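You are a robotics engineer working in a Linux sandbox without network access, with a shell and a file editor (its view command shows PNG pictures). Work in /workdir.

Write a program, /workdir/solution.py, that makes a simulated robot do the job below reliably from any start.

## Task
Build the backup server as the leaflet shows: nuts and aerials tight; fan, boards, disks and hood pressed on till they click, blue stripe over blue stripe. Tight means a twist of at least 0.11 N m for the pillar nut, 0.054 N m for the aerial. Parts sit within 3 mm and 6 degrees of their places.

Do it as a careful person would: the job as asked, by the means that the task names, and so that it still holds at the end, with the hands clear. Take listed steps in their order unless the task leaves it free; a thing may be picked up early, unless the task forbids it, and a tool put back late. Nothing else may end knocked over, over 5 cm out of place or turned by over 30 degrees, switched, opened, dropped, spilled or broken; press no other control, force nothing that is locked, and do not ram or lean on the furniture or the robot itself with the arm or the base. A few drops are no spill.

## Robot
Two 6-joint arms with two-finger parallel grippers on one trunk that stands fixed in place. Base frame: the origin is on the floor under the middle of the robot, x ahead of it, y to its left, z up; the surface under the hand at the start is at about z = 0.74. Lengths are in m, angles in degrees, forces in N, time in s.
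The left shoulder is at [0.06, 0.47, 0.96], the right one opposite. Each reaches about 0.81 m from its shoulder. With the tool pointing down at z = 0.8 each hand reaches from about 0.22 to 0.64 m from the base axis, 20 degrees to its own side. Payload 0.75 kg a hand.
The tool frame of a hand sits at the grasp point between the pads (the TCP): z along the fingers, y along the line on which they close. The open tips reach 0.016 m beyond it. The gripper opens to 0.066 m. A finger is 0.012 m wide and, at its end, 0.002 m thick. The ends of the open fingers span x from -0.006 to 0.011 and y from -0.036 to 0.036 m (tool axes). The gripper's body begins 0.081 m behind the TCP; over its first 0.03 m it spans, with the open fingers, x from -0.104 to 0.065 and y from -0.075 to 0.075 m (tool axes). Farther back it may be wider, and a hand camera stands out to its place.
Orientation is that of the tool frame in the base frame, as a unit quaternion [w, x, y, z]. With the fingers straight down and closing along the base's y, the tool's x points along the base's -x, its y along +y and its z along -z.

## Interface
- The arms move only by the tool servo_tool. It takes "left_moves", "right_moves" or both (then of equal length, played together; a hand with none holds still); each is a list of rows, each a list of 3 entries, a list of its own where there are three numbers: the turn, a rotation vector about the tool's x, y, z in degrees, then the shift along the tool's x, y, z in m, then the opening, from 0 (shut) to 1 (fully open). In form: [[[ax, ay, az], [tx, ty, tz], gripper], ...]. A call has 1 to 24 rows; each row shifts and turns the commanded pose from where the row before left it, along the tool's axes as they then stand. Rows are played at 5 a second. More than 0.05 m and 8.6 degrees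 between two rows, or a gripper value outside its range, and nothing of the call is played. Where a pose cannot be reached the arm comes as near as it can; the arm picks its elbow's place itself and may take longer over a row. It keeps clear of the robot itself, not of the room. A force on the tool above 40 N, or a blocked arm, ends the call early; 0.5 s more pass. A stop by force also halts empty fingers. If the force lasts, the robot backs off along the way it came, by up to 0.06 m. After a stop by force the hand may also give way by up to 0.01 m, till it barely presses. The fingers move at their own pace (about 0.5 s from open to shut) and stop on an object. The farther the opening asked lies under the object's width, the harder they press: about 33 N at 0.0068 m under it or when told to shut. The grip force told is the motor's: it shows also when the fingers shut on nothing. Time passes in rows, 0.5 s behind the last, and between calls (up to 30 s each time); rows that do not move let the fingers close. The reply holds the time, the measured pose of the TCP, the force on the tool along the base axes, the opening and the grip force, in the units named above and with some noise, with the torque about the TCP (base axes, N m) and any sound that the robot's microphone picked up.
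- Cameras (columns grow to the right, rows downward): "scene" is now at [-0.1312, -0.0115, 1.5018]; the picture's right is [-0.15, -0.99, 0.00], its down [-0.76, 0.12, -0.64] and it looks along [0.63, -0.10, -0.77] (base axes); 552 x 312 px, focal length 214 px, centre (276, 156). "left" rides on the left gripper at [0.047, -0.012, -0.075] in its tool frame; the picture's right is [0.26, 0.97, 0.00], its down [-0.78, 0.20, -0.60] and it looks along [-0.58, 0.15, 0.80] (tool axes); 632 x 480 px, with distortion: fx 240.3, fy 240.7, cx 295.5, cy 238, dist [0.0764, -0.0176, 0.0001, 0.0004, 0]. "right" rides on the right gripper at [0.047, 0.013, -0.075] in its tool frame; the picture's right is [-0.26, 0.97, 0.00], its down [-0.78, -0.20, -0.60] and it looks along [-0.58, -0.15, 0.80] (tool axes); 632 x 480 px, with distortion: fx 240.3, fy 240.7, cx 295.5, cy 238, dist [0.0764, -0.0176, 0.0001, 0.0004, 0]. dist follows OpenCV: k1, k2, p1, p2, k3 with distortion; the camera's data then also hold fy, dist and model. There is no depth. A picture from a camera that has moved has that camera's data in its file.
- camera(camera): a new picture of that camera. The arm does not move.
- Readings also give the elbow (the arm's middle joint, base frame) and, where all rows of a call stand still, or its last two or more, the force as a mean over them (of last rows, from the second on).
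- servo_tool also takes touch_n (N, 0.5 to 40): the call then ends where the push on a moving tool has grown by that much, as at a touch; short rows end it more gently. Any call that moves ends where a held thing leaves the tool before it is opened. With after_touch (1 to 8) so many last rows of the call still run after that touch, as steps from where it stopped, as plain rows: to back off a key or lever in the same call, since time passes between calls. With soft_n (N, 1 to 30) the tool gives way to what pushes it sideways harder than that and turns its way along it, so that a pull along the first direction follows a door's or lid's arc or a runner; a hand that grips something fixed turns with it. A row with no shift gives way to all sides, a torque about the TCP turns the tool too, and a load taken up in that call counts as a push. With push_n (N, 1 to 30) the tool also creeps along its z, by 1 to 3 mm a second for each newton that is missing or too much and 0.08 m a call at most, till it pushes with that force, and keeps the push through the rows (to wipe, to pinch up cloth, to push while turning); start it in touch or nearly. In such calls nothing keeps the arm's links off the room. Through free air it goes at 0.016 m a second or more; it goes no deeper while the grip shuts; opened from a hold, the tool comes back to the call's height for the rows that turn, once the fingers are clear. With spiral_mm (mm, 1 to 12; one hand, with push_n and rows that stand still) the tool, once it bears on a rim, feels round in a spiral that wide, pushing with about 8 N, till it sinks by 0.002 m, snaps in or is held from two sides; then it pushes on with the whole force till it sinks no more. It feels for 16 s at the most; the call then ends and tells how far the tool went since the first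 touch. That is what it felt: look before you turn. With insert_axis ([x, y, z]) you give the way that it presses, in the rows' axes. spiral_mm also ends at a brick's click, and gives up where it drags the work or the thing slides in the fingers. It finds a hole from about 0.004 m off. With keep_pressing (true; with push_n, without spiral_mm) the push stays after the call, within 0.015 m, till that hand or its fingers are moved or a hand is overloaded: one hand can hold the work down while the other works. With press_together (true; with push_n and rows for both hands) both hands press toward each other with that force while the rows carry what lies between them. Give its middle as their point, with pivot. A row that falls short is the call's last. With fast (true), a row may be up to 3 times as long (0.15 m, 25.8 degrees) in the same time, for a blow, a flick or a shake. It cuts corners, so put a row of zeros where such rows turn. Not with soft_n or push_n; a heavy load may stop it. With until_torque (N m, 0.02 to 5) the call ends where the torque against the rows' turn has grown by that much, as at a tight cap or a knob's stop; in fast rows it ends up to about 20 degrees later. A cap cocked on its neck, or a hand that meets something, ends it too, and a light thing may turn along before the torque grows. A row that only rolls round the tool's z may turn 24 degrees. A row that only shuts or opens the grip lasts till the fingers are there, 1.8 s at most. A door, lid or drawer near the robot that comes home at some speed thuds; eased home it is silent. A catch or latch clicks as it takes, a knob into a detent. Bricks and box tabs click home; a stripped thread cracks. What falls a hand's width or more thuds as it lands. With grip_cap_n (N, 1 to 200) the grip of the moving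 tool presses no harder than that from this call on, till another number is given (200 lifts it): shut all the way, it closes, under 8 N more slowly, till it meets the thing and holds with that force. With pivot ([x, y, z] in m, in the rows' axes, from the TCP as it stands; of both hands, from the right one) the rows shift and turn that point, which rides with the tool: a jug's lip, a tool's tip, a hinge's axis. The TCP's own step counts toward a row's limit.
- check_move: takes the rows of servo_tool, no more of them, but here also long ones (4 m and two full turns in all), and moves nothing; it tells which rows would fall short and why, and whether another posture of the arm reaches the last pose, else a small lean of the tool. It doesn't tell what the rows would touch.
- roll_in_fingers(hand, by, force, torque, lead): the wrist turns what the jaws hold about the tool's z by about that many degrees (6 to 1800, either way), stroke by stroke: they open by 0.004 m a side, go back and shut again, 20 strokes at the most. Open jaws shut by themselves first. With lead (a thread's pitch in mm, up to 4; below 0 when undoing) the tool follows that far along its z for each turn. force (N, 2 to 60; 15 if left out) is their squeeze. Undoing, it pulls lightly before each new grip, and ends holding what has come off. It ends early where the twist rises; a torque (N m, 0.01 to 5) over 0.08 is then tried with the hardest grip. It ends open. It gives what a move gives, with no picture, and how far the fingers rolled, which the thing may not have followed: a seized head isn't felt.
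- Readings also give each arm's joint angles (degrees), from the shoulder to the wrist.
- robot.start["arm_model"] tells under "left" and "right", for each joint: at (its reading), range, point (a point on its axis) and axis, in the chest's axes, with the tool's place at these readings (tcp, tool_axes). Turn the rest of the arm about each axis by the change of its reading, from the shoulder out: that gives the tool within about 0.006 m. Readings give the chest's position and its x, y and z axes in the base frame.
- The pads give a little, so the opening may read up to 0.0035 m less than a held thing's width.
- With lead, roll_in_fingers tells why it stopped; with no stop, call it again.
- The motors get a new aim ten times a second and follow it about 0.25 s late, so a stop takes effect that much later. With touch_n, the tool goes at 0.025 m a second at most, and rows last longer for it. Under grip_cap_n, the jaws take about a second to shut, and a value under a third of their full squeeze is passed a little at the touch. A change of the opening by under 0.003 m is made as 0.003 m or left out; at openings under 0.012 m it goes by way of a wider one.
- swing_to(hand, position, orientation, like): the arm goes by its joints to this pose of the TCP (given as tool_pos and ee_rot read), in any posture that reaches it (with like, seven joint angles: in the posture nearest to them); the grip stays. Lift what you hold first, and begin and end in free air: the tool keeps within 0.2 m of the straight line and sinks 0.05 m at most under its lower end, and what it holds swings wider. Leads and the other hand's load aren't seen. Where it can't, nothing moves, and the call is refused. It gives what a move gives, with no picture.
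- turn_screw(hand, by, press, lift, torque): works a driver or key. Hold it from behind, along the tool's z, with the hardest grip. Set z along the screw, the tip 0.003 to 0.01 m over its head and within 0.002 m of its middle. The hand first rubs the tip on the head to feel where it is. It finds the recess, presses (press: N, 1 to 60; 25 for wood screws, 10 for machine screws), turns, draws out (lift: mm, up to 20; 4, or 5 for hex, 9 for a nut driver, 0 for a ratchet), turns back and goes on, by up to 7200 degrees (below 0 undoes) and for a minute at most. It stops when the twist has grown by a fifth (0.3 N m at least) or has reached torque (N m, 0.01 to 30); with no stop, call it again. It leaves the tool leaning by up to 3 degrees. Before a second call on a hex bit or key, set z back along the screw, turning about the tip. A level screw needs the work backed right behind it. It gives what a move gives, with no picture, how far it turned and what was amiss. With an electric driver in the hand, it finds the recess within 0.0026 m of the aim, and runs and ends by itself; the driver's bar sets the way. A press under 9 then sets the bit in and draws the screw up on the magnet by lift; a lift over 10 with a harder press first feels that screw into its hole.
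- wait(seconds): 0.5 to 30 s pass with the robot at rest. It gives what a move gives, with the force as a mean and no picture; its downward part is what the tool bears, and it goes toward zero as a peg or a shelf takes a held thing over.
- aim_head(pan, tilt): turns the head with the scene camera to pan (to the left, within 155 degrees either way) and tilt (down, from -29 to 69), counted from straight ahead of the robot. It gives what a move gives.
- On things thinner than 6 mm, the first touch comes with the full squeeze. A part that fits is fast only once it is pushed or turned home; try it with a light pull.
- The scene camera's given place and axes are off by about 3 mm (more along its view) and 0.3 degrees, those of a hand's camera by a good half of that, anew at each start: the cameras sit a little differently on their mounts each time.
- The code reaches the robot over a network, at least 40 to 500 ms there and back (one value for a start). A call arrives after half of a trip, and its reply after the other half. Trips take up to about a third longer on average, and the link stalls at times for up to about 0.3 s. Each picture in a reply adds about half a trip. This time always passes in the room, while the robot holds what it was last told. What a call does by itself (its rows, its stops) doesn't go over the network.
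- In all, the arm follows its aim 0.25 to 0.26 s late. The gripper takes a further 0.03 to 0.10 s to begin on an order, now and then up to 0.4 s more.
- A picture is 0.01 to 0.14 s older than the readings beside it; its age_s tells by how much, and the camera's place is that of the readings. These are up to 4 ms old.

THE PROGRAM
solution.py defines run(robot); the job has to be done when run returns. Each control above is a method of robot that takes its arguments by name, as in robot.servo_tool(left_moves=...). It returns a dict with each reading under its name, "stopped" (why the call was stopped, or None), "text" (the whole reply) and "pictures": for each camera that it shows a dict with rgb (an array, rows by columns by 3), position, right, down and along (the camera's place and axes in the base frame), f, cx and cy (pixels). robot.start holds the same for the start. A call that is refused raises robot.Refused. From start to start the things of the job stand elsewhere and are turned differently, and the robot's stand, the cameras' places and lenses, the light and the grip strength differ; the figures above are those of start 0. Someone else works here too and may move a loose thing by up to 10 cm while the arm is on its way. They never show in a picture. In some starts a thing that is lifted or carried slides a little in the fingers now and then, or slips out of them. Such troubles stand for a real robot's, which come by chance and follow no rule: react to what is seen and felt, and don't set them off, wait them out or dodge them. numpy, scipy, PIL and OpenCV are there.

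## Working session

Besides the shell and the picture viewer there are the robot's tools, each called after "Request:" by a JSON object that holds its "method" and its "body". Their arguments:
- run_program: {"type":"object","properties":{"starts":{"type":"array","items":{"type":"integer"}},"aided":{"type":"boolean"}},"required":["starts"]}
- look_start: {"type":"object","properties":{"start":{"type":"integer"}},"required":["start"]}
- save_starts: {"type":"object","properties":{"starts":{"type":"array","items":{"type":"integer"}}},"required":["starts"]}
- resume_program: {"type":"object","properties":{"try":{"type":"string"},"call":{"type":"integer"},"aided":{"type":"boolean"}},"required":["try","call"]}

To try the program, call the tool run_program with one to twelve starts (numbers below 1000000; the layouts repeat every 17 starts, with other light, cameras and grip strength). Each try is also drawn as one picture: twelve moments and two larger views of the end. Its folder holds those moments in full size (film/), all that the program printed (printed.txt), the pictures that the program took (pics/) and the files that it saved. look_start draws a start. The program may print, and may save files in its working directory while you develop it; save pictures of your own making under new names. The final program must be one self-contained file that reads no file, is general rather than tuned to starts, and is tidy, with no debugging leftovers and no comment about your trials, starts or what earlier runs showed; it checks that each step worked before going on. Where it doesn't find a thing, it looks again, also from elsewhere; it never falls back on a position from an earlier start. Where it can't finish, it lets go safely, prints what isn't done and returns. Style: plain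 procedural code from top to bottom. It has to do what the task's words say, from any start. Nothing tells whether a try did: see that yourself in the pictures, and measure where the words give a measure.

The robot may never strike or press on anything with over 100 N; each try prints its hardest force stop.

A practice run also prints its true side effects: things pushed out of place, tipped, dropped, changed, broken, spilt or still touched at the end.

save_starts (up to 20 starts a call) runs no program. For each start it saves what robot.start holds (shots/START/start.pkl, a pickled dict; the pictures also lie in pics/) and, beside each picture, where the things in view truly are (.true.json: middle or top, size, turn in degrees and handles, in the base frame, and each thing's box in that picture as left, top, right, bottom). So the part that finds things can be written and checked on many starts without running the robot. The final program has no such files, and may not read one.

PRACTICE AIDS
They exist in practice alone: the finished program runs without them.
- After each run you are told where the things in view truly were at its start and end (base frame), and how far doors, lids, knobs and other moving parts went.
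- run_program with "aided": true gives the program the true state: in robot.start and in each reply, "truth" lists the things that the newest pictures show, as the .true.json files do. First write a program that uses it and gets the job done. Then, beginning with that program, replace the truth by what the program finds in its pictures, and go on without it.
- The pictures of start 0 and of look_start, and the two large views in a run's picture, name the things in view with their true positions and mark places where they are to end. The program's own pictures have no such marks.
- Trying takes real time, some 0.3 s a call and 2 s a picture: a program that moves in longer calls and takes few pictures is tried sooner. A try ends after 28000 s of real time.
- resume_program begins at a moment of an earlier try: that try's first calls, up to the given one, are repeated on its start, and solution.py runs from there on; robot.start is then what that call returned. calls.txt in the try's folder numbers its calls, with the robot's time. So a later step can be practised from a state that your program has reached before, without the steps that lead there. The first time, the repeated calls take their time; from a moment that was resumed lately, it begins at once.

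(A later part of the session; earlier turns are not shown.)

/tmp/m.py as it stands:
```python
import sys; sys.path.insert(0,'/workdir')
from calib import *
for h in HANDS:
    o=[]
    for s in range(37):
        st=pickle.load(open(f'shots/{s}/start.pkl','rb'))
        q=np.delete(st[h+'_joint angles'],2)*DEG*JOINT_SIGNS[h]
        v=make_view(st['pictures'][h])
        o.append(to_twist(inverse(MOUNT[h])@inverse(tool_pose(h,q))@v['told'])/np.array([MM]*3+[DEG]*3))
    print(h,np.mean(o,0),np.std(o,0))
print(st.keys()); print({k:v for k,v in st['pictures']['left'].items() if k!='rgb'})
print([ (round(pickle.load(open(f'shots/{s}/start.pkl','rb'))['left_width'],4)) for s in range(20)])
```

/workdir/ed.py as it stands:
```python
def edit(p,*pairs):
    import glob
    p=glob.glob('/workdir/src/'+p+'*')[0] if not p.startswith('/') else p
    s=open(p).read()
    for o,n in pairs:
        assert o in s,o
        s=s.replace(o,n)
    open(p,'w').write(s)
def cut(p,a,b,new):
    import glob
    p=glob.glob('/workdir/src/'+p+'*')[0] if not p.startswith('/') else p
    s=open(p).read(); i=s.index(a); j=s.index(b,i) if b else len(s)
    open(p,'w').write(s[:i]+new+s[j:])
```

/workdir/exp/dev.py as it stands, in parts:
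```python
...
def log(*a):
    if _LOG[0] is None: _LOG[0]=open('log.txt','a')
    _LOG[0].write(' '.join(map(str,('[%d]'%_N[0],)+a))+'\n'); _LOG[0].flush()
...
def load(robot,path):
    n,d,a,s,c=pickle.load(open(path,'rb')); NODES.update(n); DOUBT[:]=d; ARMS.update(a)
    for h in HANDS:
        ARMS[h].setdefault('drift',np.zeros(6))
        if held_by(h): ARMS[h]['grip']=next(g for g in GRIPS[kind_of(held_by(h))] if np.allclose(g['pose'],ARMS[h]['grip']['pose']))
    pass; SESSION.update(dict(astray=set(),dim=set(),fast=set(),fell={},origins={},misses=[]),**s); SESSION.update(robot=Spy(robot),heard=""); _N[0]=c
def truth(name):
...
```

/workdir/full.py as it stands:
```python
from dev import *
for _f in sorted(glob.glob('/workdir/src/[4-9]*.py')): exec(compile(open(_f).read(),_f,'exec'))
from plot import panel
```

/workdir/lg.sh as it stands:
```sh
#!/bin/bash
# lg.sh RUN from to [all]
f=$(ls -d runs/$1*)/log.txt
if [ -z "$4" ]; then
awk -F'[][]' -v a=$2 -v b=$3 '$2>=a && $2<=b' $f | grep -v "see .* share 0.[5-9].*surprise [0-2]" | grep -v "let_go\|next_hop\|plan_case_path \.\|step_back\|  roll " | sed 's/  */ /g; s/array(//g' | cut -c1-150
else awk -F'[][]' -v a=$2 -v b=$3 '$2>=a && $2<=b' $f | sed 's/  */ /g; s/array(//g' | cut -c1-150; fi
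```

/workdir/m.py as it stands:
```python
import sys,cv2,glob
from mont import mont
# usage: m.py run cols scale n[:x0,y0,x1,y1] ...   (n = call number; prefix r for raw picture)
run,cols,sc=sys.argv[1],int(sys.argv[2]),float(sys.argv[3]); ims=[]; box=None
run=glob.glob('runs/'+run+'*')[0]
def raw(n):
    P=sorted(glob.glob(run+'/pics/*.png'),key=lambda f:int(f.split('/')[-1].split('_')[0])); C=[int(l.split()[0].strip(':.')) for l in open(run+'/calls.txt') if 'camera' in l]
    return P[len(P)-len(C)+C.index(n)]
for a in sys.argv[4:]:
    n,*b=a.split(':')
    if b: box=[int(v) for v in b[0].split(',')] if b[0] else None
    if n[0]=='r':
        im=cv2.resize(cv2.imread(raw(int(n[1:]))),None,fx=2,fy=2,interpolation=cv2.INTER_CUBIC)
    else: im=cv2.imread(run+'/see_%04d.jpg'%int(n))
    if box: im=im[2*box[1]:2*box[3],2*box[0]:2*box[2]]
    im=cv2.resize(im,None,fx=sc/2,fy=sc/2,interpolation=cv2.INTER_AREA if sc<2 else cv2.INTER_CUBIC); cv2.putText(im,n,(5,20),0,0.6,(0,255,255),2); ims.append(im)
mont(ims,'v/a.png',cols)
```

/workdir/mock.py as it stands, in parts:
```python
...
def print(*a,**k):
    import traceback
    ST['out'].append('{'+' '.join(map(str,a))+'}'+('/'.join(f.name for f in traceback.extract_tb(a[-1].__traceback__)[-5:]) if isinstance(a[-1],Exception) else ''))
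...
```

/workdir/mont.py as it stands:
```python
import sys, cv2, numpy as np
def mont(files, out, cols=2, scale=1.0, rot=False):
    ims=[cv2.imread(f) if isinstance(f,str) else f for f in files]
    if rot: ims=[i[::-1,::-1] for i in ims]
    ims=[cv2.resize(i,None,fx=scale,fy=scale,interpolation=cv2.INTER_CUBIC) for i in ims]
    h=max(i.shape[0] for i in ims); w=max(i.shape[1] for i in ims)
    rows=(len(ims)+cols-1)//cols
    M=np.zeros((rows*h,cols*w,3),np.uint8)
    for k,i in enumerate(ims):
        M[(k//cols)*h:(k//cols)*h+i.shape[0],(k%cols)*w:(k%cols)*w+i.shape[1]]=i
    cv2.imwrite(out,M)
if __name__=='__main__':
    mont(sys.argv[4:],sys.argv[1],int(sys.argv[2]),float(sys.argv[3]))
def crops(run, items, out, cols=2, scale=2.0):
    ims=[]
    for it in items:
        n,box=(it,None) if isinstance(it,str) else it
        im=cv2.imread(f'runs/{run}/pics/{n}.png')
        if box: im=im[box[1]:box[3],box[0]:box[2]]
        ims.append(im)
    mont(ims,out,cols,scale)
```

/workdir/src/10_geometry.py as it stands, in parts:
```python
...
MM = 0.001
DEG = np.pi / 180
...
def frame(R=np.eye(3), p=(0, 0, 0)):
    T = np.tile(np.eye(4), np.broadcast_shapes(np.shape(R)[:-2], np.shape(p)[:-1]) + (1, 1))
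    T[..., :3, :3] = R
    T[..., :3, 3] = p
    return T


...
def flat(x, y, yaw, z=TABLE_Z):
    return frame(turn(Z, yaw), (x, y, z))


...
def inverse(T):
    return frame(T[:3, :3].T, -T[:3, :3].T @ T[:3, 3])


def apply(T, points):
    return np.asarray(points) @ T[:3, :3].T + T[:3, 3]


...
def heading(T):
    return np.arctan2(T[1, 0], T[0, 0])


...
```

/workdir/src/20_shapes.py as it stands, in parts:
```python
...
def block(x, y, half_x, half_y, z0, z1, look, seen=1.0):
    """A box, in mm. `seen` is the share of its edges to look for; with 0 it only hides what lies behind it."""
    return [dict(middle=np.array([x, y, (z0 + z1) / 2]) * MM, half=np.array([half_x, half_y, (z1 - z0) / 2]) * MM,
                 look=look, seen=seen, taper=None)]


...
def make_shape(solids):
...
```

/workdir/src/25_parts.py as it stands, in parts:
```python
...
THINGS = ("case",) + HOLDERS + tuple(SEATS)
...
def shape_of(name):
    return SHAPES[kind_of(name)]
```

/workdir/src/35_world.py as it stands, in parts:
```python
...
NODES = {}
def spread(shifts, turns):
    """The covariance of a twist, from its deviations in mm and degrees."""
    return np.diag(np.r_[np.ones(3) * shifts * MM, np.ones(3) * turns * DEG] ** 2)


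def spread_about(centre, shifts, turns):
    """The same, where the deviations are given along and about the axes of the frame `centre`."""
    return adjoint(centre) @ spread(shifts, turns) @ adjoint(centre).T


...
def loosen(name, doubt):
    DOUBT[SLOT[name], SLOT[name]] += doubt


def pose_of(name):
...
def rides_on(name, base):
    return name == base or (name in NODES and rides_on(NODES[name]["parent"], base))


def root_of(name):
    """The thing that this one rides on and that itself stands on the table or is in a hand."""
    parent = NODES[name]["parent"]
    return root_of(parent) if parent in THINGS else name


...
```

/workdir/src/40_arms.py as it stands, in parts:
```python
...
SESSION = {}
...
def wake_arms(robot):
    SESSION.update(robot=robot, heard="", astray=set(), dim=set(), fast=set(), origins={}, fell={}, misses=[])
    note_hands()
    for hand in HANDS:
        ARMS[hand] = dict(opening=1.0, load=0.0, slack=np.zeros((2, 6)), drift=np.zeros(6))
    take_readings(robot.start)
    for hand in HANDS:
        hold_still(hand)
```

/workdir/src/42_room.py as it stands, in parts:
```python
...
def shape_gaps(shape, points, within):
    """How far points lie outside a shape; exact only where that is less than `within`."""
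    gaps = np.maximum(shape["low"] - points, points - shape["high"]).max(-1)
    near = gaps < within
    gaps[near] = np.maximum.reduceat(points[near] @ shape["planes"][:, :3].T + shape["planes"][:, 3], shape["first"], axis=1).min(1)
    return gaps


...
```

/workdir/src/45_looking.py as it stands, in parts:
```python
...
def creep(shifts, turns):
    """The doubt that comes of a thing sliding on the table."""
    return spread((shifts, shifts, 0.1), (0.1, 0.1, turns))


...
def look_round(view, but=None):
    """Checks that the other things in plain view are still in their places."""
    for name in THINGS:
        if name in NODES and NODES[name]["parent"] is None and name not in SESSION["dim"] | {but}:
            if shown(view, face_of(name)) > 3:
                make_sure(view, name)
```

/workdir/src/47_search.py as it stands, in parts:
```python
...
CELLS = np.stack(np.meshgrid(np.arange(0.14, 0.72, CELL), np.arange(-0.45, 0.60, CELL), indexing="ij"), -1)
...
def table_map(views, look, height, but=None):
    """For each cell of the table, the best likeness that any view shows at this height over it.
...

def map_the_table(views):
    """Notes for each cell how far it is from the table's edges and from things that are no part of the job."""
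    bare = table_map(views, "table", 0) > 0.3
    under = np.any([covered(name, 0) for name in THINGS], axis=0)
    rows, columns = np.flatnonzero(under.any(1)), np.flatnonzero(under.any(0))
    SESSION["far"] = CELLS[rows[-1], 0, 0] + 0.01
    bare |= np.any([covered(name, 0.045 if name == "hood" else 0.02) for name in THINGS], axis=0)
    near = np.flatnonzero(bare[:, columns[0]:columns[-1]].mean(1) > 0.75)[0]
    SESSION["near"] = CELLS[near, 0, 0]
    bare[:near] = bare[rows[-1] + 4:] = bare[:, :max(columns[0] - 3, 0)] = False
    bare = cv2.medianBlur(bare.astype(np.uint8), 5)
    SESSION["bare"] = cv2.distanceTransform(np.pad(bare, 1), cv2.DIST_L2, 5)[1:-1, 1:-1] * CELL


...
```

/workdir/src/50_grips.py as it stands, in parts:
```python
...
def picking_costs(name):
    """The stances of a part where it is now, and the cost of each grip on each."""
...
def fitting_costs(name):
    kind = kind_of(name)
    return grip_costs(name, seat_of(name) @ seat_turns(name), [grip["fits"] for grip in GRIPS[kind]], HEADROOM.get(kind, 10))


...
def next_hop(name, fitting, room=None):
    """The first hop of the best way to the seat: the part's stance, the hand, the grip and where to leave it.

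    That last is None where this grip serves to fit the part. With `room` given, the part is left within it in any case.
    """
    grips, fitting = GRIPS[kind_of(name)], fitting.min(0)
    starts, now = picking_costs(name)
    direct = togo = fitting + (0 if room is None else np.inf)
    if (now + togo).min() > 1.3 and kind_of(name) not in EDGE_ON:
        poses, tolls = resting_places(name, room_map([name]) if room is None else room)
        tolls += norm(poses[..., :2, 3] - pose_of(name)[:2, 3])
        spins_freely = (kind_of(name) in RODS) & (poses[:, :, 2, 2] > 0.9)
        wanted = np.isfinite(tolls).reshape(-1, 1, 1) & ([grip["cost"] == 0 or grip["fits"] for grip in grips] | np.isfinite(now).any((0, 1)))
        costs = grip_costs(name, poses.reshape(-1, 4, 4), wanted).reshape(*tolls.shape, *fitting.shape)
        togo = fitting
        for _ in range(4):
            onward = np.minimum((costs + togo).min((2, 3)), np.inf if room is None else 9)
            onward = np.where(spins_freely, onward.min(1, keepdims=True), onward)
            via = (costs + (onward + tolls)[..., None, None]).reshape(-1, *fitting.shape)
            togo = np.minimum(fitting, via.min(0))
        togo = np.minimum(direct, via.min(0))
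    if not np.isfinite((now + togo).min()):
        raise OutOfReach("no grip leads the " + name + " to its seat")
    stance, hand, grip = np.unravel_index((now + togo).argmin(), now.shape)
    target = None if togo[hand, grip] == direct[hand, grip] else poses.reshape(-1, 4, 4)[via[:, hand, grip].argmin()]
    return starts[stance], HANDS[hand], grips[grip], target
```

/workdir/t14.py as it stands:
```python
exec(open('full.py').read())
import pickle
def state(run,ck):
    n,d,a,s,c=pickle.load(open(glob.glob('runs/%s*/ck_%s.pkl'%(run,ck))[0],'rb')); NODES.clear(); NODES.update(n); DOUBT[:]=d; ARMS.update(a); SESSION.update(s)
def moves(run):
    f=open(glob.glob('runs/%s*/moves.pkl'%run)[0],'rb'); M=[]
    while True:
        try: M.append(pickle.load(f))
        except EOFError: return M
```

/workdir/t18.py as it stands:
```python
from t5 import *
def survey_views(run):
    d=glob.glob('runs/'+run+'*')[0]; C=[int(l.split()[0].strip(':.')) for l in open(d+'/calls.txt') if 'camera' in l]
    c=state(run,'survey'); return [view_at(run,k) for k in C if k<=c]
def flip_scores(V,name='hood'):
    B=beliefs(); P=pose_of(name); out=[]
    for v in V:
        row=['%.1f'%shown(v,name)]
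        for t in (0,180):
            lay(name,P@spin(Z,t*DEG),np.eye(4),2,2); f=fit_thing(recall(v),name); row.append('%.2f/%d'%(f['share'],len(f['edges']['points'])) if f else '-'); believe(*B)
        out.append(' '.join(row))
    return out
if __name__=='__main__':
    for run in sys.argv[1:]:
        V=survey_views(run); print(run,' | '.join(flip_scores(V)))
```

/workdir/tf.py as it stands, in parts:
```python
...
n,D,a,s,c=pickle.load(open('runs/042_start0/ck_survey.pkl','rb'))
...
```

```bash
cd /workdir; ./lg.sh 071_start187 470 560 | grep -v "push to\|line_up\|take_again" | head -40; ./lg.sh 071_start184 480 600 | grep -v "see\|line_up\|take_again" | head -70
```

```text
[476] BUILT nut 2 True calls 182 real 207 true [0.341, -0.019, 0.783] yaw -59.0 tilt 0 est-true [-1. 1. 0.]
[476] CHECKPOINT done nut 2 call 476
[476] pick left fan [427 295 740 0 0] lean 0 w 46 at [0. 0. 7.]
[484] see fan False share 0.00 n 175 surprise 0.7 [-0.3 -1. -0.1 -0. 0. -0. ]
[484] see fan False share 0.00 n 176 surprise 0.6 [-0.3 -1.4 -0. -0. -0. 0.9]
[484] see fan False share 0.00 n 174 surprise 0.7 [ 5.3 0. 0. 0. -0. -0.8]
[484] lose fan
[484] PRINT Setback with the fan: the fan is not where it was
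[484] CHECKPOINT setback1 call 484
[512] find_small fan .
[512] find_small done 1s (None, [337., 331., 740.]), np.float64(1.0), 'true [0.342, 0.329, 0.746] yaw -91.0 tilt 0 est-true [-5. 2. -0.]')
[512] pick left fan [337 331 740 90 0] lean 0 w 46 at [0. 0. 7.]
[522] pick done 9s ('F [ 2. -1.2 1. ] T [ 0.01 0. -0.05] w 44.8 sq 33', [ 0.9, -0. , -0.4, -0. , 0. , -0. ]))
[524] held fan [ 1.4 -0. -0.6 -0.1 -0.1 -0.2] true [0.341, 0.329, 0.776] yaw -90.0 tilt 0 est-true [-4. 1. -1.]
[528] see fan False share 0.11 n 150 surprise 4.0 [ 0. -1.1 -0.3 0. -0. -0. ]
[528] see fan False share 0.27 n 111 surprise 3.2 [ 0. -6.9 3.5 18.3 -0.1 0. ]
[528] held fan [ 1.4 -0. -0.6 -0.1 -0.1 -0.2] true [0.344, 0.023, 0.82] yaw -8.0 tilt 4 est-true [-3. 0. 6.]
[530] see fan False share 0.39 n 139 surprise 8.0 [ 0. -2.4 -1.5 -1.6 0. -0. ]
[530] see fan False share 0.41 n 98 surprise 2.2 [-0.1 -2.4 -2.5 14.8 0.1 0. ]
[530] held fan [ 1.4 -0. -0.6 -0.1 -0.1 -0.2] true [0.345, 0.023, 0.794] yaw -8.0 tilt 4 est-true [-3. 0. 6.]
[550] see fan False share 0.22 n 147 surprise 4.6 [ 0.2 -1.2 -1.4 1. 0. 0.1]
[550] see fan False share 0.32 n 92 surprise 2.8 [ 0. -6.8 2.6 14.8 -0.1 0.1]
[550] held fan [ 1.4 -0. -0.6 -0.1 -0.1 -0.2] true [0.343, 0.023, 0.819] yaw -8.0 tilt 2 est-true [-2. -0. 6.]
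[555] see case True share 0.42 n 659 surprise 1.8 [ 1.4 -2.4 0.5 -0.3 -0.3 -0.1]
[555] see case False share 0.42 n 674 surprise 0.6 [ 0.2 -0.2 -0.2 -0.1 -0.1 -0. ]
[555] see heat sink True share 0.35 n 95 surprise 3.0 [-0.2 -0. 1. 0.1 0. 0. ]
[555] see fan False share 0.25 n 62 surprise 1.9 [-0. 1.4 -5.7 1.6 -0.1 -0. ]
[555] see fan False share 0.24 n 62 surprise 1.2 [ 0. 1.4 -5.8 1.5 -0. -0. ]
[558] WATCH fan [ 0.9 1. 35.3 0.2 0.1 -0.2] -> [ 2.1 -0.4 31.9 -0.2 -0.2 -0.4]
[560] see fan True share 0.36 n 148 surprise 4.2 [ 0.1 -1.7 -1.3 -0.1 -0. 0.1]
[560] held fan [ 3. -0.1 0.5 -0. -0. -0.3] true [0.345, 0.023, 0.793] yaw -8.0 tilt 1 est-true [-3. 3. 5.]
[481] BUILT nut 2 True calls 119 real 128 true [0.42, 0.06, 0.783] yaw -109.0 tilt 0 est-true [ 2. -1. 0.]
[481] CHECKPOINT done nut 2 call 481
[481] pick left fan [320 222 740 75 0] lean 0 w 46 at [0. 0. 7.]
[490] pick done 8s ('F [ 0.7 -0.9 5.1] T [-0.12 0.2 -0.02] w 44.7 sq 33', [-0.1, 0. , -0.3, -0. , -0.2, -0. ]))
[492] held fan [ 0. 0. -0.4 -0.2 -0.2 -0.3] true [0.32, 0.224, 0.776] yaw 165.0 tilt 0 est-true [ 0. -2. 0.]
[496] held fan [ 0. 0.1 -0.4 -0.1 -0.1 -0.3] true [0.374, 0.067, 0.825] yaw -11.0 tilt 0 est-true [ 2. -2. -0.]
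[498] held fan [ 7.9 0. -4.4 -0.1 -14.4 -0.4] true [0.377, 0.068, 0.8] yaw -10.0 tilt 0 est-true [-3. -1. 3.]
[506] push to 0.1 2N -> [ 1.1 -2. 3.8] [-0.1 -0.1 0. ] F [-2.6 2.6 19.8] T [0.34 0.12 0.08] w 44.7 sq 33
[514] push to 0.1 2N -> [-0.1 3. 5.6] [ 0.1 -0.2 0.1] F [-4.9 4.7 11.6] T [ 0.32 -0.02 0.05] w 44.7 sq 33
[518] push to 0.1 2N -> [-0.8 -1.7 3.8] [-0. -0.1 0. ] F [ 1.9 -1.1 14.6] T [ 0.29 0.25 -0.01] w 44.7 sq 33
[524] held fan [ 7.9 0. -4.4 -0.1 -14.4 -0.4] true [0.377, 0.07, 0.817] yaw -10.0 tilt 2 est-true [-2. -1. 3.]
[530] WATCH fan [-1.3 -4. 29.9 -0.7 0.5 0.1] -> [-1.3 0.7 26.6 1.8 0.5 0.1]
[532] held fan [ 4.9 0.1 -2.1 -0.2 -16.4 -0.4] true [0.378, 0.069, 0.799] yaw -11.0 tilt 0 est-true [ 2. -1. -0.]
[534] push to 0.1 2N -> [-0.2 0.1 1. ] [ 0.2 -0.1 -0.1] F [-0.2 2.6 8.9] T [ 0.07 -0.07 0. ] w 44.7 sq 33
[535] push to 0.0 9N -> [-0.2 0.2 0.9] [-0.1 0.1 -0.2] F [-1.5 2. 13.3] T [0.27 0.17 0.05] w 45.0 sq 32
[536] push to 0.0 14N -> [-0.2 0.2 1. ] [ 0.4 -0.1 -0.2] F [ 2.2 -3.7 10.5] T [ 0.23 0.17 -0.01] w 44.7 sq 33
[537] push to 0.0 19N -> [-0.1 0.4 0.6] [-0.1 0. 0.1] F [-6.9 6.2 25. ] T [ 0.42 0.29 -0.03] w 44.7 sq 32
[538] push to 0.0 24N -> [-0.2 0.2 0.7] [ 0.8 0.2 -0.1] F [-4.4 3.4 18.1] T [0.14 0.12 0. ] w 44.7 sq 34
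[540] push to 0.0 14N -> [-0.3 0.4 0.9] [ 0.3 -0.1 0.2] F [ 3. -2.1 15.7] T [ 0.24 0.16 -0.05] w 44.7 sq 32
[541] push to 0.0 24N -> [-0.3 0.5 0.5] [0.1 0. 0.1] F [-4.7 5. 29.2] T [0.49 0.36 0.08] w 45.0 sq 33
[542] push to 0.0 29N -> [-0.6 0.4 0.3] [0.2 0.1 0.1] F [-3.9 3.3 34.8] T [0.42 0.27 0.1 ] w 45.0 sq 32
[543] <servo_tool> stopped in row 7 (left hand): the force on the tool passed its limit at 41 N (the readings are from after the stop); the commanded 
[544] push to 0.0 33N -> [-0.5 -0.6 1.4] [-0.2 0.4 0. ] F [-3.9 4.4 0.2] T [-0.07 0.01 0. ] w 44.7 sq 33
[545] PRINT Setback with the fan: the fan does not go home
[545] CHECKPOINT setback1 call 545
[546] set_down fan
[546] put left [320 198 740 0 0]
[550] held fan [ 5. 0.1 -1.9 -0.1 -16.6 -0.3] true [0.319, 0.199, 0.775] yaw 90.0 tilt 0 est-true [ 1. -2. -0.]
[556] put done 13s F [ 0.2 0. -3.3] T [-0.06 -0.07 -0.05] w 55.8 sq 0
[556] pick left fan [320 198 740 0 0] lean 0 w 46 at [0. 0. 7.]
[567] pick done 10s ('F [ 0.7 -0.4 -0.2] T [-0.04 -0.05 -0.03] w 44.7 sq 33', [ 0.5, -0. , 0.6, -0. , -0.1, -0. ]))
[569] held fan [ 1.3 0.1 0.6 0.1 -0.1 -0.2] true [0.318, 0.2, 0.776] yaw 90.0 tilt 0 est-true [ 2. -2. -0.]
[573] held fan [ 1.3 0.1 0.6 0.1 -0.1 -0.2] true [0.379, 0.07, 0.824] yaw -11.0 tilt 0 est-true [ 1. -1. -0.]
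[575] held fan [ 1.3 0.1 0.6 0.1 -0.1 -0.2] true [0.379, 0.068, 0.8] yaw -11.0 tilt 0 est-true [ 1. -1. -1.]
[579] push to 0.1 2N -> [-0.1 0.1 0.4] [-0.1 0.1 0.1] F [-0.6 0.7 9.2] T [0.11 0.02 0.02] w 44.7 sq 33
[580] push to 0.0 9N -> [-0.2 0. 0.3] [ 0.2 -0.2 0.1] F [ 2.5 -4.8 9.9] T [0.13 0.03 0.04] w 44.7 sq 33
[581] push to 0.0 14N -> [-0.1 0.1 0.2] [-0.1 0.1 0.1] F [ 0.2 0.6 18. ] T [ 0.14 -0.05 -0.04] w 44.7 sq 33
[582] <servo_tool> None ['heard: snap']
[582] push to 0.0 19N -> [-0.3 -0.3 -0.7] [ 0. -0.1 0.1] F [ 0.9 -1.2 24.4] T [ 0.13 -0.04 0.09] w 44.7 sq 32
[586] BUILT fan True calls 105 real 142 true [0.378, 0.069, 0.79] yaw -10.0 tilt 0 est-true [ 1. -2. 0.]
[586] CHECKPOINT done fan call 586
[586] pick left wireless card [392 190 754 -91 0] lean 0 w 4 at [ 0. 0. 25.]
[596] pick done 11s ('F [-0.3 0.2 3.7] T [-0.1 0.03 0.04] w 2.7 sq 33', [ 1.3, -0. , -1.4, -0. , 0.1, -0. ]))
[598] held wireless card [ 1.3 -0. -1.4 -0. 0.1 -0. ] true [0.391, 0.192, 0.799] yaw -91.0 tilt 0 est-true [ 1. -2. -0.]
```

```bash
cd /workdir; grep -n camera runs/071_start187/calls.txt | awk '$1>470' | cut -d: -f2 | awk '$1>480 && $1<530{printf "%s ",$1}'; python3 m.py 071_start187 3 0.66 r484 r489 r517 r519 r524 r528
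```

```text
484 489 492 495 498 504 507 510 517 519 524 528 
```

View /workdir/v/a.png

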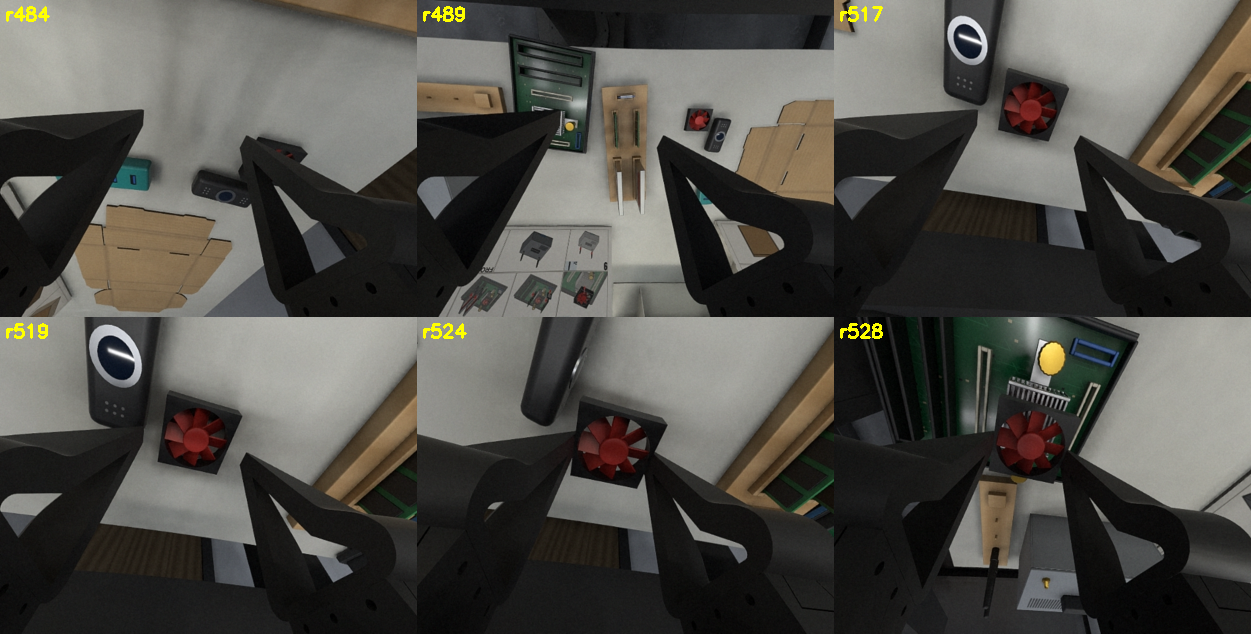

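```bash
cd /workdir; cat > /tmp/q.py <<'EOF'
import sys; sys.path.insert(0,'/workdir')
from t18 import *
ims=[]
for s in range(178,190):
    run='071_start%d'%s; V=survey_views(run)
    b=table_map(V,'table',0)>0.3; w=table_map(V,'wood',0)>0.3
    im=np.zeros(b.shape+(3,),np.uint8); im[b]=(200,200,200); im[w&~b]=(60,120,180)
    im[(SESSION['bare']>0)&~b]=(0,160,0)
    im[(SESSION['bare']==0)&b]=(140,140,255)
    im=np.ascontiguousarray(im[::-1,::-1]); cv2.putText(im,str(s),(5,15),0,0.5,(0,255,255)); ims.append(im)
cv2.imwrite('v/a.png',np.vstack([np.hstack(ims[i:i+4]) for i in (0,4,8)]))
EOF
python3 /tmp/q.py
```

```text
(no output)
```

View /workdir/v/a.png

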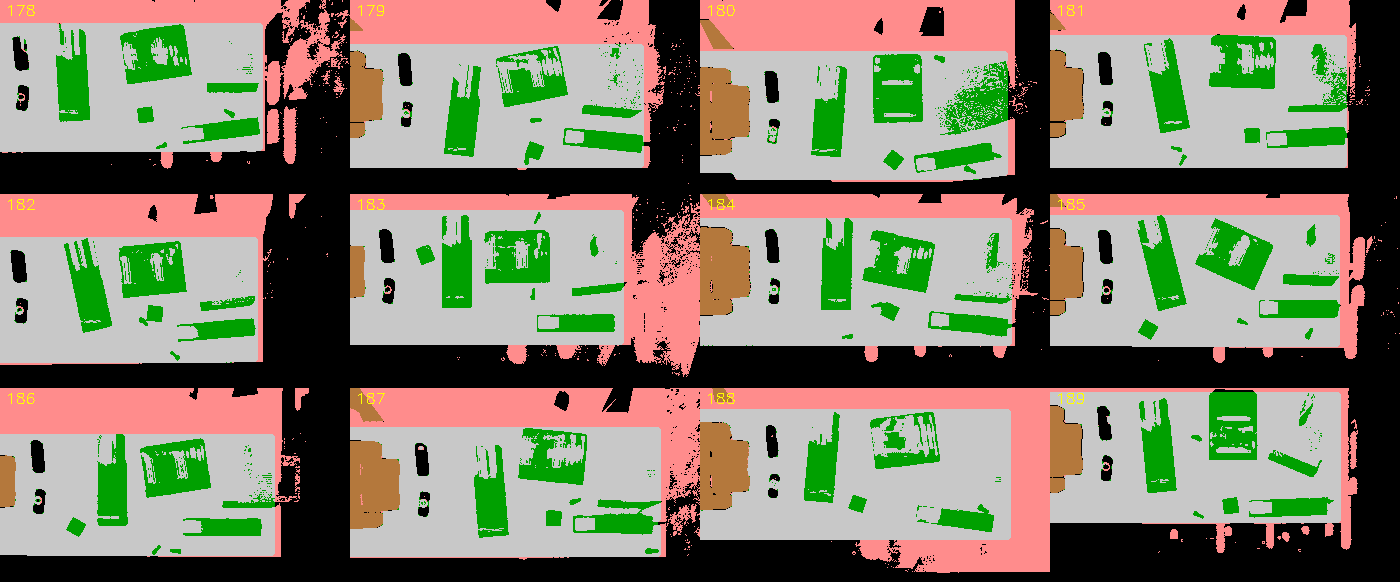

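```bash
cd /workdir; cat > /tmp/e1.py <<'EOF'
from ed import *
edit('47', ('''    bare = cv2.medianBlur(bare.astype(np.uint8), 5)
''','''    SESSION["clutter"] = islands(bare.astype(np.uint8))
    bare = cv2.medianBlur(bare.astype(np.uint8), 5)
'''),
('''def map_the_table(views):
''','''def islands(bare):
    """Low blocks, with their poses, that stand for what lies in the midst of the bare table."""
    outlines, nesting = cv2.findContours(cv2.morphologyEx(bare, cv2.MORPH_OPEN, np.ones((5, 5))), cv2.RETR_CCOMP, cv2.CHAIN_APPROX_NONE)
    boxes = [cv2.minAreaRect((CELLS[line[:, 0, 1], line[:, 0, 0]] / MM).astype(np.float32))
             for line, nest in zip(outlines, nesting[0]) if nest[3] >= 0 and cv2.contourArea(line) > 40]
    return [(make_shape(block(0, 0, size[0] / 2, size[1] / 2, 0, 22, "black")), flat(x * MM, y * MM, yaw * DEG)) for (x, y), size, yaw in boxes]


def map_the_table(views):
'''))
edit('42', ('''    for name in THINGS:
        if name in NODES and not any(rides_on(name, other) for other in but):
            gaps = np.minimum(gaps, shape_gaps(shape_of(name), apply(inverse(pose_of(name)), points), enough + balls[:, 3]))
''','''    things = [name for name in THINGS if name in NODES and not any(rides_on(name, one) for one in but)]
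    for shape, pose in [(shape_of(name), pose_of(name)) for name in things] + SESSION["clutter"]:
        gaps = np.minimum(gaps, shape_gaps(shape, apply(inverse(pose), points), enough + balls[:, 3]))
'''))
edit('40', ('fell={}, misses=[])','fell={}, misses=[], clutter=[])'))
edit('/workdir/exp/dev.py', ('fell={},origins={},misses=[])','fell={},origins={},misses=[],clutter=[])'))
edit('/workdir/mock.py', ('fell={},origins={},misses=[])','fell={},origins={},misses=[],clutter=[])'))
edit('/workdir/t5.py', ('SESSION.update(s)','SESSION.update(dict(fast=set(),fell={},clutter=[]),**s)'))
edit('/workdir/t14.py', ('SESSION.update(s)','SESSION.update(dict(fast=set(),fell={},clutter=[]),**s)'))
EOF
PYTHONPATH=. python3 /tmp/e1.py
cat > /tmp/q.py <<'EOF'
import sys; sys.path.insert(0,'/workdir')
from t18 import *
for run in ['071_start%d'%s for s in range(178,190)]+['068_start%d'%s for s in range(171,178)]:
    V=survey_views(run); map_the_table(V)
    print(run,[(np.round(p[:2,3]/MM),round(heading(p)/DEG),np.round((s['high']-s['low'])[:2]/MM)) for s,p in SESSION['clutter']])
EOF
python3 /tmp/q.py | sed 's/array//g'; python3 - <<'EOF'
import json,glob
for t in json.load(open(sorted(glob.glob('/workdir/shots/0/*scene*.true.json')+glob.glob('/workdir/shots/0/pics/*scene*.true.json'))[0])):
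    if 'webcam' in str(t) or 'hub' in str(t): print(t)
EOF
```

```text
071_start178 [(([560., 537.]), 7, ([109.,  48.])), (([427., 530.]), 84, ([41., 81.]))]
071_start179 [(([512., 433.]), 5, ([104.,  44.])), (([378., 428.]), 84, ([36., 81.]))]
071_start180 [(([460., 383.]), 5, ([101.,  44.])), (([326., 378.]), 84, ([37., 79.]))]
071_start181 [(([515., 433.]), 5, ([104.,  44.])), (([380., 427.]), 84, ([37., 79.]))]
071_start182 [(([504., 542.]), 6, ([104.,  47.])), (([370., 534.]), 84, ([42., 80.]))]
071_start183 [(([564., 488.]), 5, ([107.,  45.])), (([430., 482.]), 84, ([39., 81.]))]
071_start184 [(([564., 381.]), 5, ([107.,  42.])), (([429., 375.]), 85, ([36., 81.]))]
071_start185 [(([562., 432.]), 4, ([107.,  43.])), (([427., 427.]), 84, ([37., 79.]))]
071_start186 [(([515., 485.]), 5, ([104.,  44.])), (([380., 480.]), 83, ([38., 79.]))]
071_start187 [(([506., 382.]), 5, ([105.,  43.])), (([372., 377.]), 86, ([37., 81.]))]
071_start188 [(([560., 382.]), 6, ([103.,  39.])), (([427., 377.]), 85, ([36., 76.]))]
071_start189 [(([614., 435.]), 5, ([109.,  43.])), (([480., 428.]), 85, ([37., 81.]))]
068_start171 [(([564., 386.]), 5, ([107.,  42.])), (([429., 379.]), 84, ([35., 81.]))]
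068_start172 [(([613., 436.]), 5, ([109.,  43.])), (([479., 428.]), 83, ([38., 81.]))]
068_start173 [(([559., 437.]), 6, ([107.,  44.])), (([424., 430.]), 84, ([37., 81.]))]
068_start174 [(([563., 490.]), 5, ([105.,  45.])), (([428., 482.]), 84, ([39., 81.]))]
068_start175 [(([620., 381.]), 5, ([110.,  42.])), (([483., 375.]), 84, ([35., 82.]))]
068_start176 [(([466., 430.]), 4, ([101.,  43.])), (([331., 426.]), 83, ([37., 80.]))]
068_start177 [(([563., 390.]), 6, ([106.,  39.])), (([429., 382.]), 84, ([35., 81.]))]
```

```bash
cd /workdir; cat > /tmp/q2.py <<'EOF'
exec(open('t14.py').read())
np.set_printoptions(precision=2,suppress=True,linewidth=200)
for ck in ('survey','setback1'):
    state('071_start186',ck)
    for n in THINGS:
        if NODES[n]['parent'] is None: T=pose_of(n); print(n,np.round(T[:3,3]/MM),round(heading(T)/DEG),round(np.arccos(T[2,2])/DEG))
    print('pick',picking_costs('nut 2')[1].min(0)); print('fit',fitting_costs('nut 2').min(0)); print(SESSION['near'])
EOF
python3 /tmp/q2.py; python3 m.py 071_start186 3 0.66 r5 r8 r14 r139 r141 r160
```

```text
case [477.  72. 740.] -82 0
card holder [439. 262. 740.] -90 0
peg holder [302. -66. 740.] -90 0
heat sink [318. 161. 740.] 90 0
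nut 1 [248. 117. 744.] 137 83
nut 2 [233.  90. 745.] -94 83
fan [303. 371. 740.] 60 0
hood [ 460. -141.  740.] 1 0
pick [[ inf  inf  inf  inf  inf  inf  inf  inf 0.39 0.56 0.27 0.31 0.36 0.36 1.17 0.97  inf 1.14  inf  inf  inf  inf 0.61 0.61  inf 1.52  inf  inf 1.1  1.11 0.31 0.32 0.89 0.72  inf  inf  inf  inf 0.66
  0.66  inf  inf  inf  inf 1.41 1.41 2.32 1.96 0.82 0.76 1.36 1.26 0.97 0.97  inf  inf  inf  inf]
 [ inf  inf  inf  inf  inf  inf  inf  inf 0.39 0.56 0.27 0.32  inf  inf  inf  inf  inf  inf  inf  inf 1.56  inf 0.64 0.61  inf  inf  inf  inf 1.09 1.09 0.31 0.48  inf  inf  inf  inf  inf  inf  inf
   inf  inf  inf  inf  inf  inf  inf  inf  inf 1.69 1.1  2.32 2.32 1.86 1.85  inf  inf  inf  inf]]
fit [[0.02 0.02  inf  inf  inf  inf  inf  inf  inf  inf  inf  inf  inf  inf  inf  inf  inf  inf  inf  inf  inf  inf  inf  inf  inf  inf  inf  inf  inf  inf  inf  inf  inf  inf  inf  inf  inf  inf  inf
   inf  inf  inf  inf  inf  inf  inf  inf  inf  inf  inf  inf  inf  inf  inf  inf  inf  inf  inf]
 [ inf  inf  inf  inf  inf  inf  inf  inf  inf  inf  inf  inf  inf  inf  inf  inf  inf  inf  inf  inf  inf  inf  inf  inf  inf  inf  inf  inf  inf  inf  inf  inf  inf  inf  inf  inf  inf  inf  inf
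   inf  inf  inf  inf  inf  inf  inf  inf  inf  inf  inf  inf  inf  inf  inf  inf  inf  inf  inf]]
0.21800000000000008
case [426.  72. 740.] 12 0
card holder [439. 262. 740.] -90 0
peg holder [302. -66. 740.] -90 0
nut 2 [228.  89. 734.] -94 83
fan [303. 371. 740.] 60 0
hood [ 460. -141.  740.] 1 0
pick [[inf inf inf inf inf inf inf inf inf inf inf inf inf inf inf inf inf inf inf inf inf inf inf inf inf inf inf inf inf inf inf inf inf inf inf inf inf inf inf inf inf inf inf inf inf inf inf inf inf
  inf inf inf inf inf inf inf inf inf]
 [inf inf inf inf inf inf inf inf inf inf inf inf inf inf inf inf inf inf inf inf inf inf inf inf inf inf inf inf inf inf inf inf inf inf inf inf inf inf inf inf inf inf inf inf inf inf inf inf inf
  inf inf inf inf inf inf inf inf inf]]
fit [[ 0.  0. inf inf inf inf inf inf inf inf inf inf inf inf inf inf inf inf inf inf inf inf inf inf inf inf inf inf inf inf inf inf inf inf inf inf inf inf inf inf inf inf inf inf inf inf inf inf inf
  inf inf inf inf inf inf inf inf inf]
 [inf inf inf inf inf inf inf inf inf inf inf inf inf inf inf inf inf inf inf inf inf inf inf inf inf inf inf inf inf inf inf inf inf inf inf inf inf inf inf inf inf inf inf inf inf inf inf inf inf
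  inf inf inf inf inf inf inf inf inf]]
0.21800000000000008Traceback (most recent call last):
  File "/workdir/m.py", line 13, in <module>
    im=cv2.resize(cv2.imread(raw(int(n[1:]))),None,fx=2,fy=2,interpolation=cv2.INTER_CUBIC)
                             ~~~^^^^^^^^^^^^
  File "/workdir/m.py", line 8, in raw
    return P[len(P)-len(C)+C.index(n)]
                           ~~~~~~~^^^
ValueError: 5 is not in list
```

```bash
cd /workdir; grep "see nut 2" runs/071_start186/log.txt | head -20; grep -n "creep(" src/*.py | cut -c1-170; grep "see nut" runs/071_start186/log.txt | head -12
```

```text
[88]    see nut 2 True share 0.42 n 23 surprise 0.6 [-0.1 -0.1 -0.4 -0.1 -0.5  0. ]
[171]    see nut 2 False share 0.28 n 54 surprise 1.7 [-0.   2.1 -0.2 -0.  -0.1  0.1]
[171]    see nut 2 False share 0.34 n 56 surprise 1.1 [-1.3  2.8 -0.5 -0.2  0.1  0. ]
[171]    see nut 2 True share 0.44 n 50 surprise 1.6 [10.7 -4.5  0.5  0.1 -0.3  0. ]
src/40_arms.py:81:            note(name, None, SESSION["fell"][name], creep(8, 4))
src/45_looking.py:117:def creep(shifts, turns):
src/45_looking.py:142:        fits.append(fit_thing(view, "hood", creep(2, 1)))
src/45_looking.py:157:        share = notice(view, face, creep(*far), root) or 0 if share == 0 else share
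src/45_looking.py:159:        notice(view, face, creep(10, 0.3), root, share + 0.12)
src/47_search.py:311:    return any([notice(recall(view), face, creep(shifts, shifts / 2), name)
src/47_search.py:331:    note("case", None, pose_of("hood") @ half_turn @ inverse(seat), creep(2, 1))
src/47_search.py:347:        places.append((None, SESSION["fell"][name], creep(8, 8)))
src/60_handling.py:57:    loosen(root_of(name), creep(0.5, 0.3))
src/70_fitting.py:79:    loosen("case", creep(0.5, 0.3))
src/70_fitting.py:245:    loosen(root_of(name), creep(1, 1))
[36]    see nut 1 True share 0.51 n 42 surprise 1.0 [-0.2  0.3  0.4  0.3  0.8  0. ]
[88]    see nut 2 True share 0.42 n 23 surprise 0.6 [-0.1 -0.1 -0.4 -0.1 -0.5  0. ]
[138]    see nut 1 True share 0.62 n 55 surprise 1.3 [-0.4 -1.5 -0.4  0.1 -0.5 -0.1]
[140]    see nut 1 True share 0.58 n 66 surprise 0.8 [-0.2 -0.2  0.1  0.  -0.3  0.1]
[146]    see nut 1 True share 0.70 n 40 surprise 0.9 [-0.3  0.   0.4  0.2  0.7  0. ]
[149]    see nut 1 True share 0.73 n 40 surprise 0.4 [ 0.1 -0.  -0.   0.1 -0.2 -0. ]
[155]    see nut 1 True share 0.65 n 64 surprise 0.6 [-0.8  0.2 -0.3 -0.2 -0.2  0. ]
[160]    see nut 1 True share 0.65 n 63 surprise 1.6 [-0.4 -0.4  1.  -0.2 -1.4 -0. ]
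[162]    see nut 1 True share 0.65 n 62 surprise 0.4 [-0.  -0.1  0.2  0.  -0.1  0. ]
[167]    see nut 1 True share 0.49 n 28 surprise 1.7 [ 0.1  0.1 -1.2 -0.1  0.9  0. ]
[171]    see nut 1 True share 0.72 n 29 surprise 1.5 [-0.3 -0.  -0.5 -0.   1.2  0. ]
[171]    see nut 2 False share 0.28 n 54 surprise 1.7 [-0.   2.1 -0.2 -0.  -0.1  0.1]
```

```bash
cd /workdir; cat > /tmp/e1.py <<'EOF'
from ed import *
edit('45', ('''def creep(shifts, turns):
    """The doubt that comes of a thing sliding on the table."""
    return spread((shifts, shifts, 0.1), (0.1, 0.1, turns))
''','''def creep(shifts, turns, name=None):
    """The doubt that comes of sliding on the table, for an upright thing or for this one as it lies."""
    return spread_about(frame(pose_of(name)[:3, :3].T), (shifts, shifts, 0.1), (0.1, 0.1, turns))
'''),('creep(*far), root)','creep(*far, root), root)'))
edit('60', ('loosen(root_of(name), creep(0.5, 0.3))','loosen(root_of(name), creep(0.5, 0.3, root_of(name)))'))
edit('50', ('''    if not np.isfinite((now + togo).min()):
        raise''','''    if not np.isfinite(now.min()):
        SESSION["astray"].add(name)
    if not np.isfinite((now + togo).min()):
        raise'''))
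EOF
PYTHONPATH=. python3 /tmp/e1.py; cat > sl.py <<'EOF'
import glob,re
for f in sorted(glob.glob('runs/06[0-9]*/log.txt')+glob.glob('runs/07*/log.txt')):
    L=open(f).read().split('\n'); name=None
    for i,l in enumerate(L):
        m=re.match(r'\[\d+\]\s+held (.*?) \[',l)
        if m: name=m.group(1)
        m=re.match(r'\[(\d+)\]\s+line_up done \d+s \[(.*)\]',l)
        if m and name.split()[0] in ('fan','heat','processor','nut','aerial'):
            v=[float(x) for x in m.group(2).split()]; rod=name.split()[0] in ('nut','aerial')
            if abs(v[0])>(2.5 if rod else 5) or abs(v[4])>(4 if rod else 8) or abs(v[2])>5:
                nx=next((x for x in L[i+1:] if 'BUILT' in x or 'PRINT' in x or 'line_up done' in x),'')
                print(f.split('/')[1],m.group(1),name,v,'=>',re.sub(r'\s+',' ',nx)[:70])
EOF
python3 sl.py
```

```text
060_start132 508 fan [0.7, 0.0, 6.4, -0.0, -1.1, -0.2] => [515] BUILT fan True calls 27 real 30 true [0.397, 0.116, 0.79] yaw 16
060_start137 908 aerial 2 [-5.9, 0.5, 0.0, 1.2, -1.0, -0.4] => [983] BUILT aerial 2 True calls 138 real 175 true [0.278, 0.117, 0.882
063_start147 764 aerial 1 [-2.7, 0.0, -0.3, 0.2, 5.2, 0.0] => [827] BUILT aerial 1 True calls 106 real 126 true [0.384, -0.039, 0.88
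063_start151 380 nut 2 [-3.8, -0.0, 3.9, -0.4, 2.2, -0.0] => [464] BUILT nut 2 True calls 108 real 110 true [0.331, 0.109, 0.783] y
067_start156 444 nut 2 [-3.1, 0.0, 1.5, 0.1, 1.9, -0.0] => [536] BUILT nut 2 True calls 171 real 212 true [0.303, 0.051, 0.783] y
067_start158 221 nut 1 [-2.6, 0.1, 0.2, 0.2, 1.7, -0.0] => [308] BUILT nut 1 True calls 131 real 154 true [0.407, -0.014, 0.783] 
067_start159 433 nut 2 [-0.8, -0.2, 5.2, -0.3, -4.6, -0.0] => [532] BUILT nut 2 True calls 164 real 171 true [0.404, 0.056, 0.783] y
068_start174 177 nut 1 [-2.6, -0.2, -0.1, -0.2, 1.1, 0.0] => [261] BUILT nut 1 True calls 131 real 158 true [0.445, 0.118, 0.783] y
068_start177 218 nut 1 [-2.7, 0.1, -0.3, 0.2, 1.4, -0.0] => [255] line_up done 18s [-1.2 0.1 -0.2 0.2 -0.8 -0. ]
071_start184 505 fan [7.9, 0.0, -4.4, -0.1, -14.4, -0.4] => [533] line_up done 15s [ 4.9 0.1 -2.1 -0.2 -16.4 -0.4]
071_start184 533 fan [4.9, 0.1, -2.1, -0.2, -16.4, -0.4] => [545] PRINT Setback with the fan: the fan does not go home
071_start186 195 nut 1 [-2.7, -0.1, 1.7, 0.0, 1.6, 0.0] => [278] BUILT nut 1 True calls 144 real 196 true [0.403, 0.023, 0.783] y
```

```bash
cd /workdir; ./lg.sh 071_start184 490 506 all; ./lg.sh 071_start187 522 580 all | grep -v "see case\|see heat"; python3 m.py 071_start184 2 1.0 496 498
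```

```text
[490] pick done 8s ('F [ 0.7 -0.9 5.1] T [-0.12 0.2 -0.02] w 44.7 sq 33', [-0.1, 0. , -0.3, -0. , -0.2, -0. ]))
[492] see fan True share 0.53 n 150 surprise 1.0 [-0.1 -0.1 0.1 0.1 0.2 0.3]
[492] held fan [ 0. 0. -0.4 -0.2 -0.2 -0.3] true [0.32, 0.224, 0.776] yaw 165.0 tilt 0 est-true [ 0. -2. 0.]
[492] line_up left [ 0 0 22 0 0] 0.0066 False
[496] see fan True share 0.44 n 154 surprise 0.6 [-0. -0.1 -0. -0.2 -0. 0.1]
[496] see case True share 0.60 n 824 surprise 0.9 [ 0. -0.6 -0. -0.2 -0.1 0.3]
[496] see heat sink True share 0.71 n 151 surprise 0.8 [ 0. 0.1 0. -0.1 -0.2 0.1]
[496] held fan [ 0. 0.1 -0.4 -0.1 -0.1 -0.3] true [0.374, 0.067, 0.825] yaw -11.0 tilt 0 est-true [ 2. -2. -0.]
[498] see fan False share 0.28 n 154 surprise 0.6 [ 0. -0.1 -0.1 -0.1 -0. 0. ]
[498] see fan True share 0.49 n 101 surprise 2.3 [-0. -3. 3.7 14.3 -0.1 0.1]
[498] see case True share 0.56 n 749 surprise 1.2 [ 0.2 -0.3 -0.1 -0.1 0. 0. ]
[498] see heat sink True share 0.60 n 70 surprise 0.5 [-0. -0.1 -0.1 -0. 0. 0. ]
[498] held fan [ 7.9 0. -4.4 -0.1 -14.4 -0.4] true [0.377, 0.068, 0.8] yaw -10.0 tilt 0 est-true [-3. -1. 3.]
[505] line_up done 20s [ 7.9 0. -4.4 -0.1 -14.4 -0.4]
[506] push to 0.1 2N -> [ 1.1 -2. 3.8] [-0.1 -0.1 0. ] F [-2.6 2.6 19.8] T [0.34 0.12 0.08] w 44.7 sq 33
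[522] pick done 9s ('F [ 2. -1.2 1. ] T [ 0.01 0. -0.05] w 44.8 sq 33', [ 0.9, -0. , -0.4, -0. , 0. , -0. ]))
[524] see fan True share 0.59 n 150 surprise 0.8 [-0. -0.5 0.2 0.1 0.1 0.2]
[524] held fan [ 1.4 -0. -0.6 -0.1 -0.1 -0.2] true [0.341, 0.329, 0.776] yaw -90.0 tilt 0 est-true [-4. 1. -1.]
[524] line_up left [ 0 0 22 0 0] 0.0066 False
[528] see fan False share 0.11 n 150 surprise 4.0 [ 0. -1.1 -0.3 0. -0. -0. ]
[528] see fan False share 0.27 n 111 surprise 3.2 [ 0. -6.9 3.5 18.3 -0.1 0. ]
[528] held fan [ 1.4 -0. -0.6 -0.1 -0.1 -0.2] true [0.344, 0.023, 0.82] yaw -8.0 tilt 4 est-true [-3. 0. 6.]
[530] see fan False share 0.39 n 139 surprise 8.0 [ 0. -2.4 -1.5 -1.6 0. -0. ]
[530] see fan False share 0.41 n 98 surprise 2.2 [-0.1 -2.4 -2.5 14.8 0.1 0. ]
[530] held fan [ 1.4 -0. -0.6 -0.1 -0.1 -0.2] true [0.345, 0.023, 0.794] yaw -8.0 tilt 4 est-true [-3. 0. 6.]
[533] line_up done 12s [ 1.4 -0. -0.6 -0.1 -0.1 -0.2]
[534] push to 0.1 2N -> [-0.8 0.3 7.3] [0.4 0.4 0. ] F [-1.7 3.5 14.4] T [ 0.22 0.2 -0.12] w 44.8 sq 33
[541] push to 0.1 2N -> [-0.9 0.4 7.2] [0. 0.2 0. ] F [-1.5 5.2 14.8] T [0.32 0.04 0.03] w 44.8 sq 33
[545] push to 0.1 2N -> [-0.8 0.4 7.2] [ 0.4 0.4 -0.2] F [-2.3 3.9 13.1] T [0.12 0.03 0.02] w 44.8 sq 33
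[547] line_up left [ 0 0 22 0 0] 0.0066 True
[550] see fan False share 0.22 n 147 surprise 4.6 [ 0.2 -1.2 -1.4 1. 0. 0.1]
[550] see fan False share 0.32 n 92 surprise 2.8 [ 0. -6.8 2.6 14.8 -0.1 0.1]
[550] held fan [ 1.4 -0. -0.6 -0.1 -0.1 -0.2] true [0.343, 0.023, 0.819] yaw -8.0 tilt 2 est-true [-2. -0. 6.]
[555] see fan False share 0.25 n 62 surprise 1.9 [-0. 1.4 -5.7 1.6 -0.1 -0. ]
[555] see fan False share 0.24 n 62 surprise 1.2 [ 0. 1.4 -5.8 1.5 -0. -0. ]
[558] WATCH fan [ 0.9 1. 35.3 0.2 0.1 -0.2] -> [ 2.1 -0.4 31.9 -0.2 -0.2 -0.4]
[560] see fan True share 0.36 n 148 surprise 4.2 [ 0.1 -1.7 -1.3 -0.1 -0. 0.1]
[560] held fan [ 3. -0.1 0.5 -0. -0. -0.3] true [0.345, 0.023, 0.793] yaw -8.0 tilt 1 est-true [-3. 3. 5.]
[561] line_up done 16s [ 3. -0.1 0.5 -0. -0. -0.3]
[562] push to 0.1 2N -> [-0.5 -1.2 5.7] [-0. 0.2 -0. ] F [ 0.3 1.8 14.9] T [ 0.24 0.23 -0.03] w 44.8 sq 33
[565] push to 0.1 2N -> [-2.6 1.2 6.2] [0.5 0. 0.3] F [-4.9 5.7 11.5] T [-0.04 -0.03 0.04] w 44.8 sq 33
[571] push to 0.1 2N -> [-0.8 -1.4 5.1] [0.4 0.5 0.2] F [ 0.2 -1.4 10.8] T [ 0.23 0.13 -0.06] w 44.8 sq 33
[573] line_up left [ 0 0 22 0 0] 0.0066 True
[576] see fan False share 0.31 n 155 surprise 4.5 [-0.1 -0.2 -1.5 -1.1 -0. -0. ]
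[576] see fan False share 0.41 n 108 surprise 2.5 [ 0. -4.8 3.7 14.9 -0.2 0. ]
[576] held fan [ 3. -0.1 0.5 -0. -0. -0.3] true [0.344, 0.023, 0.82] yaw -8.0 tilt 2 est-true [-3. 3. 4.]
```

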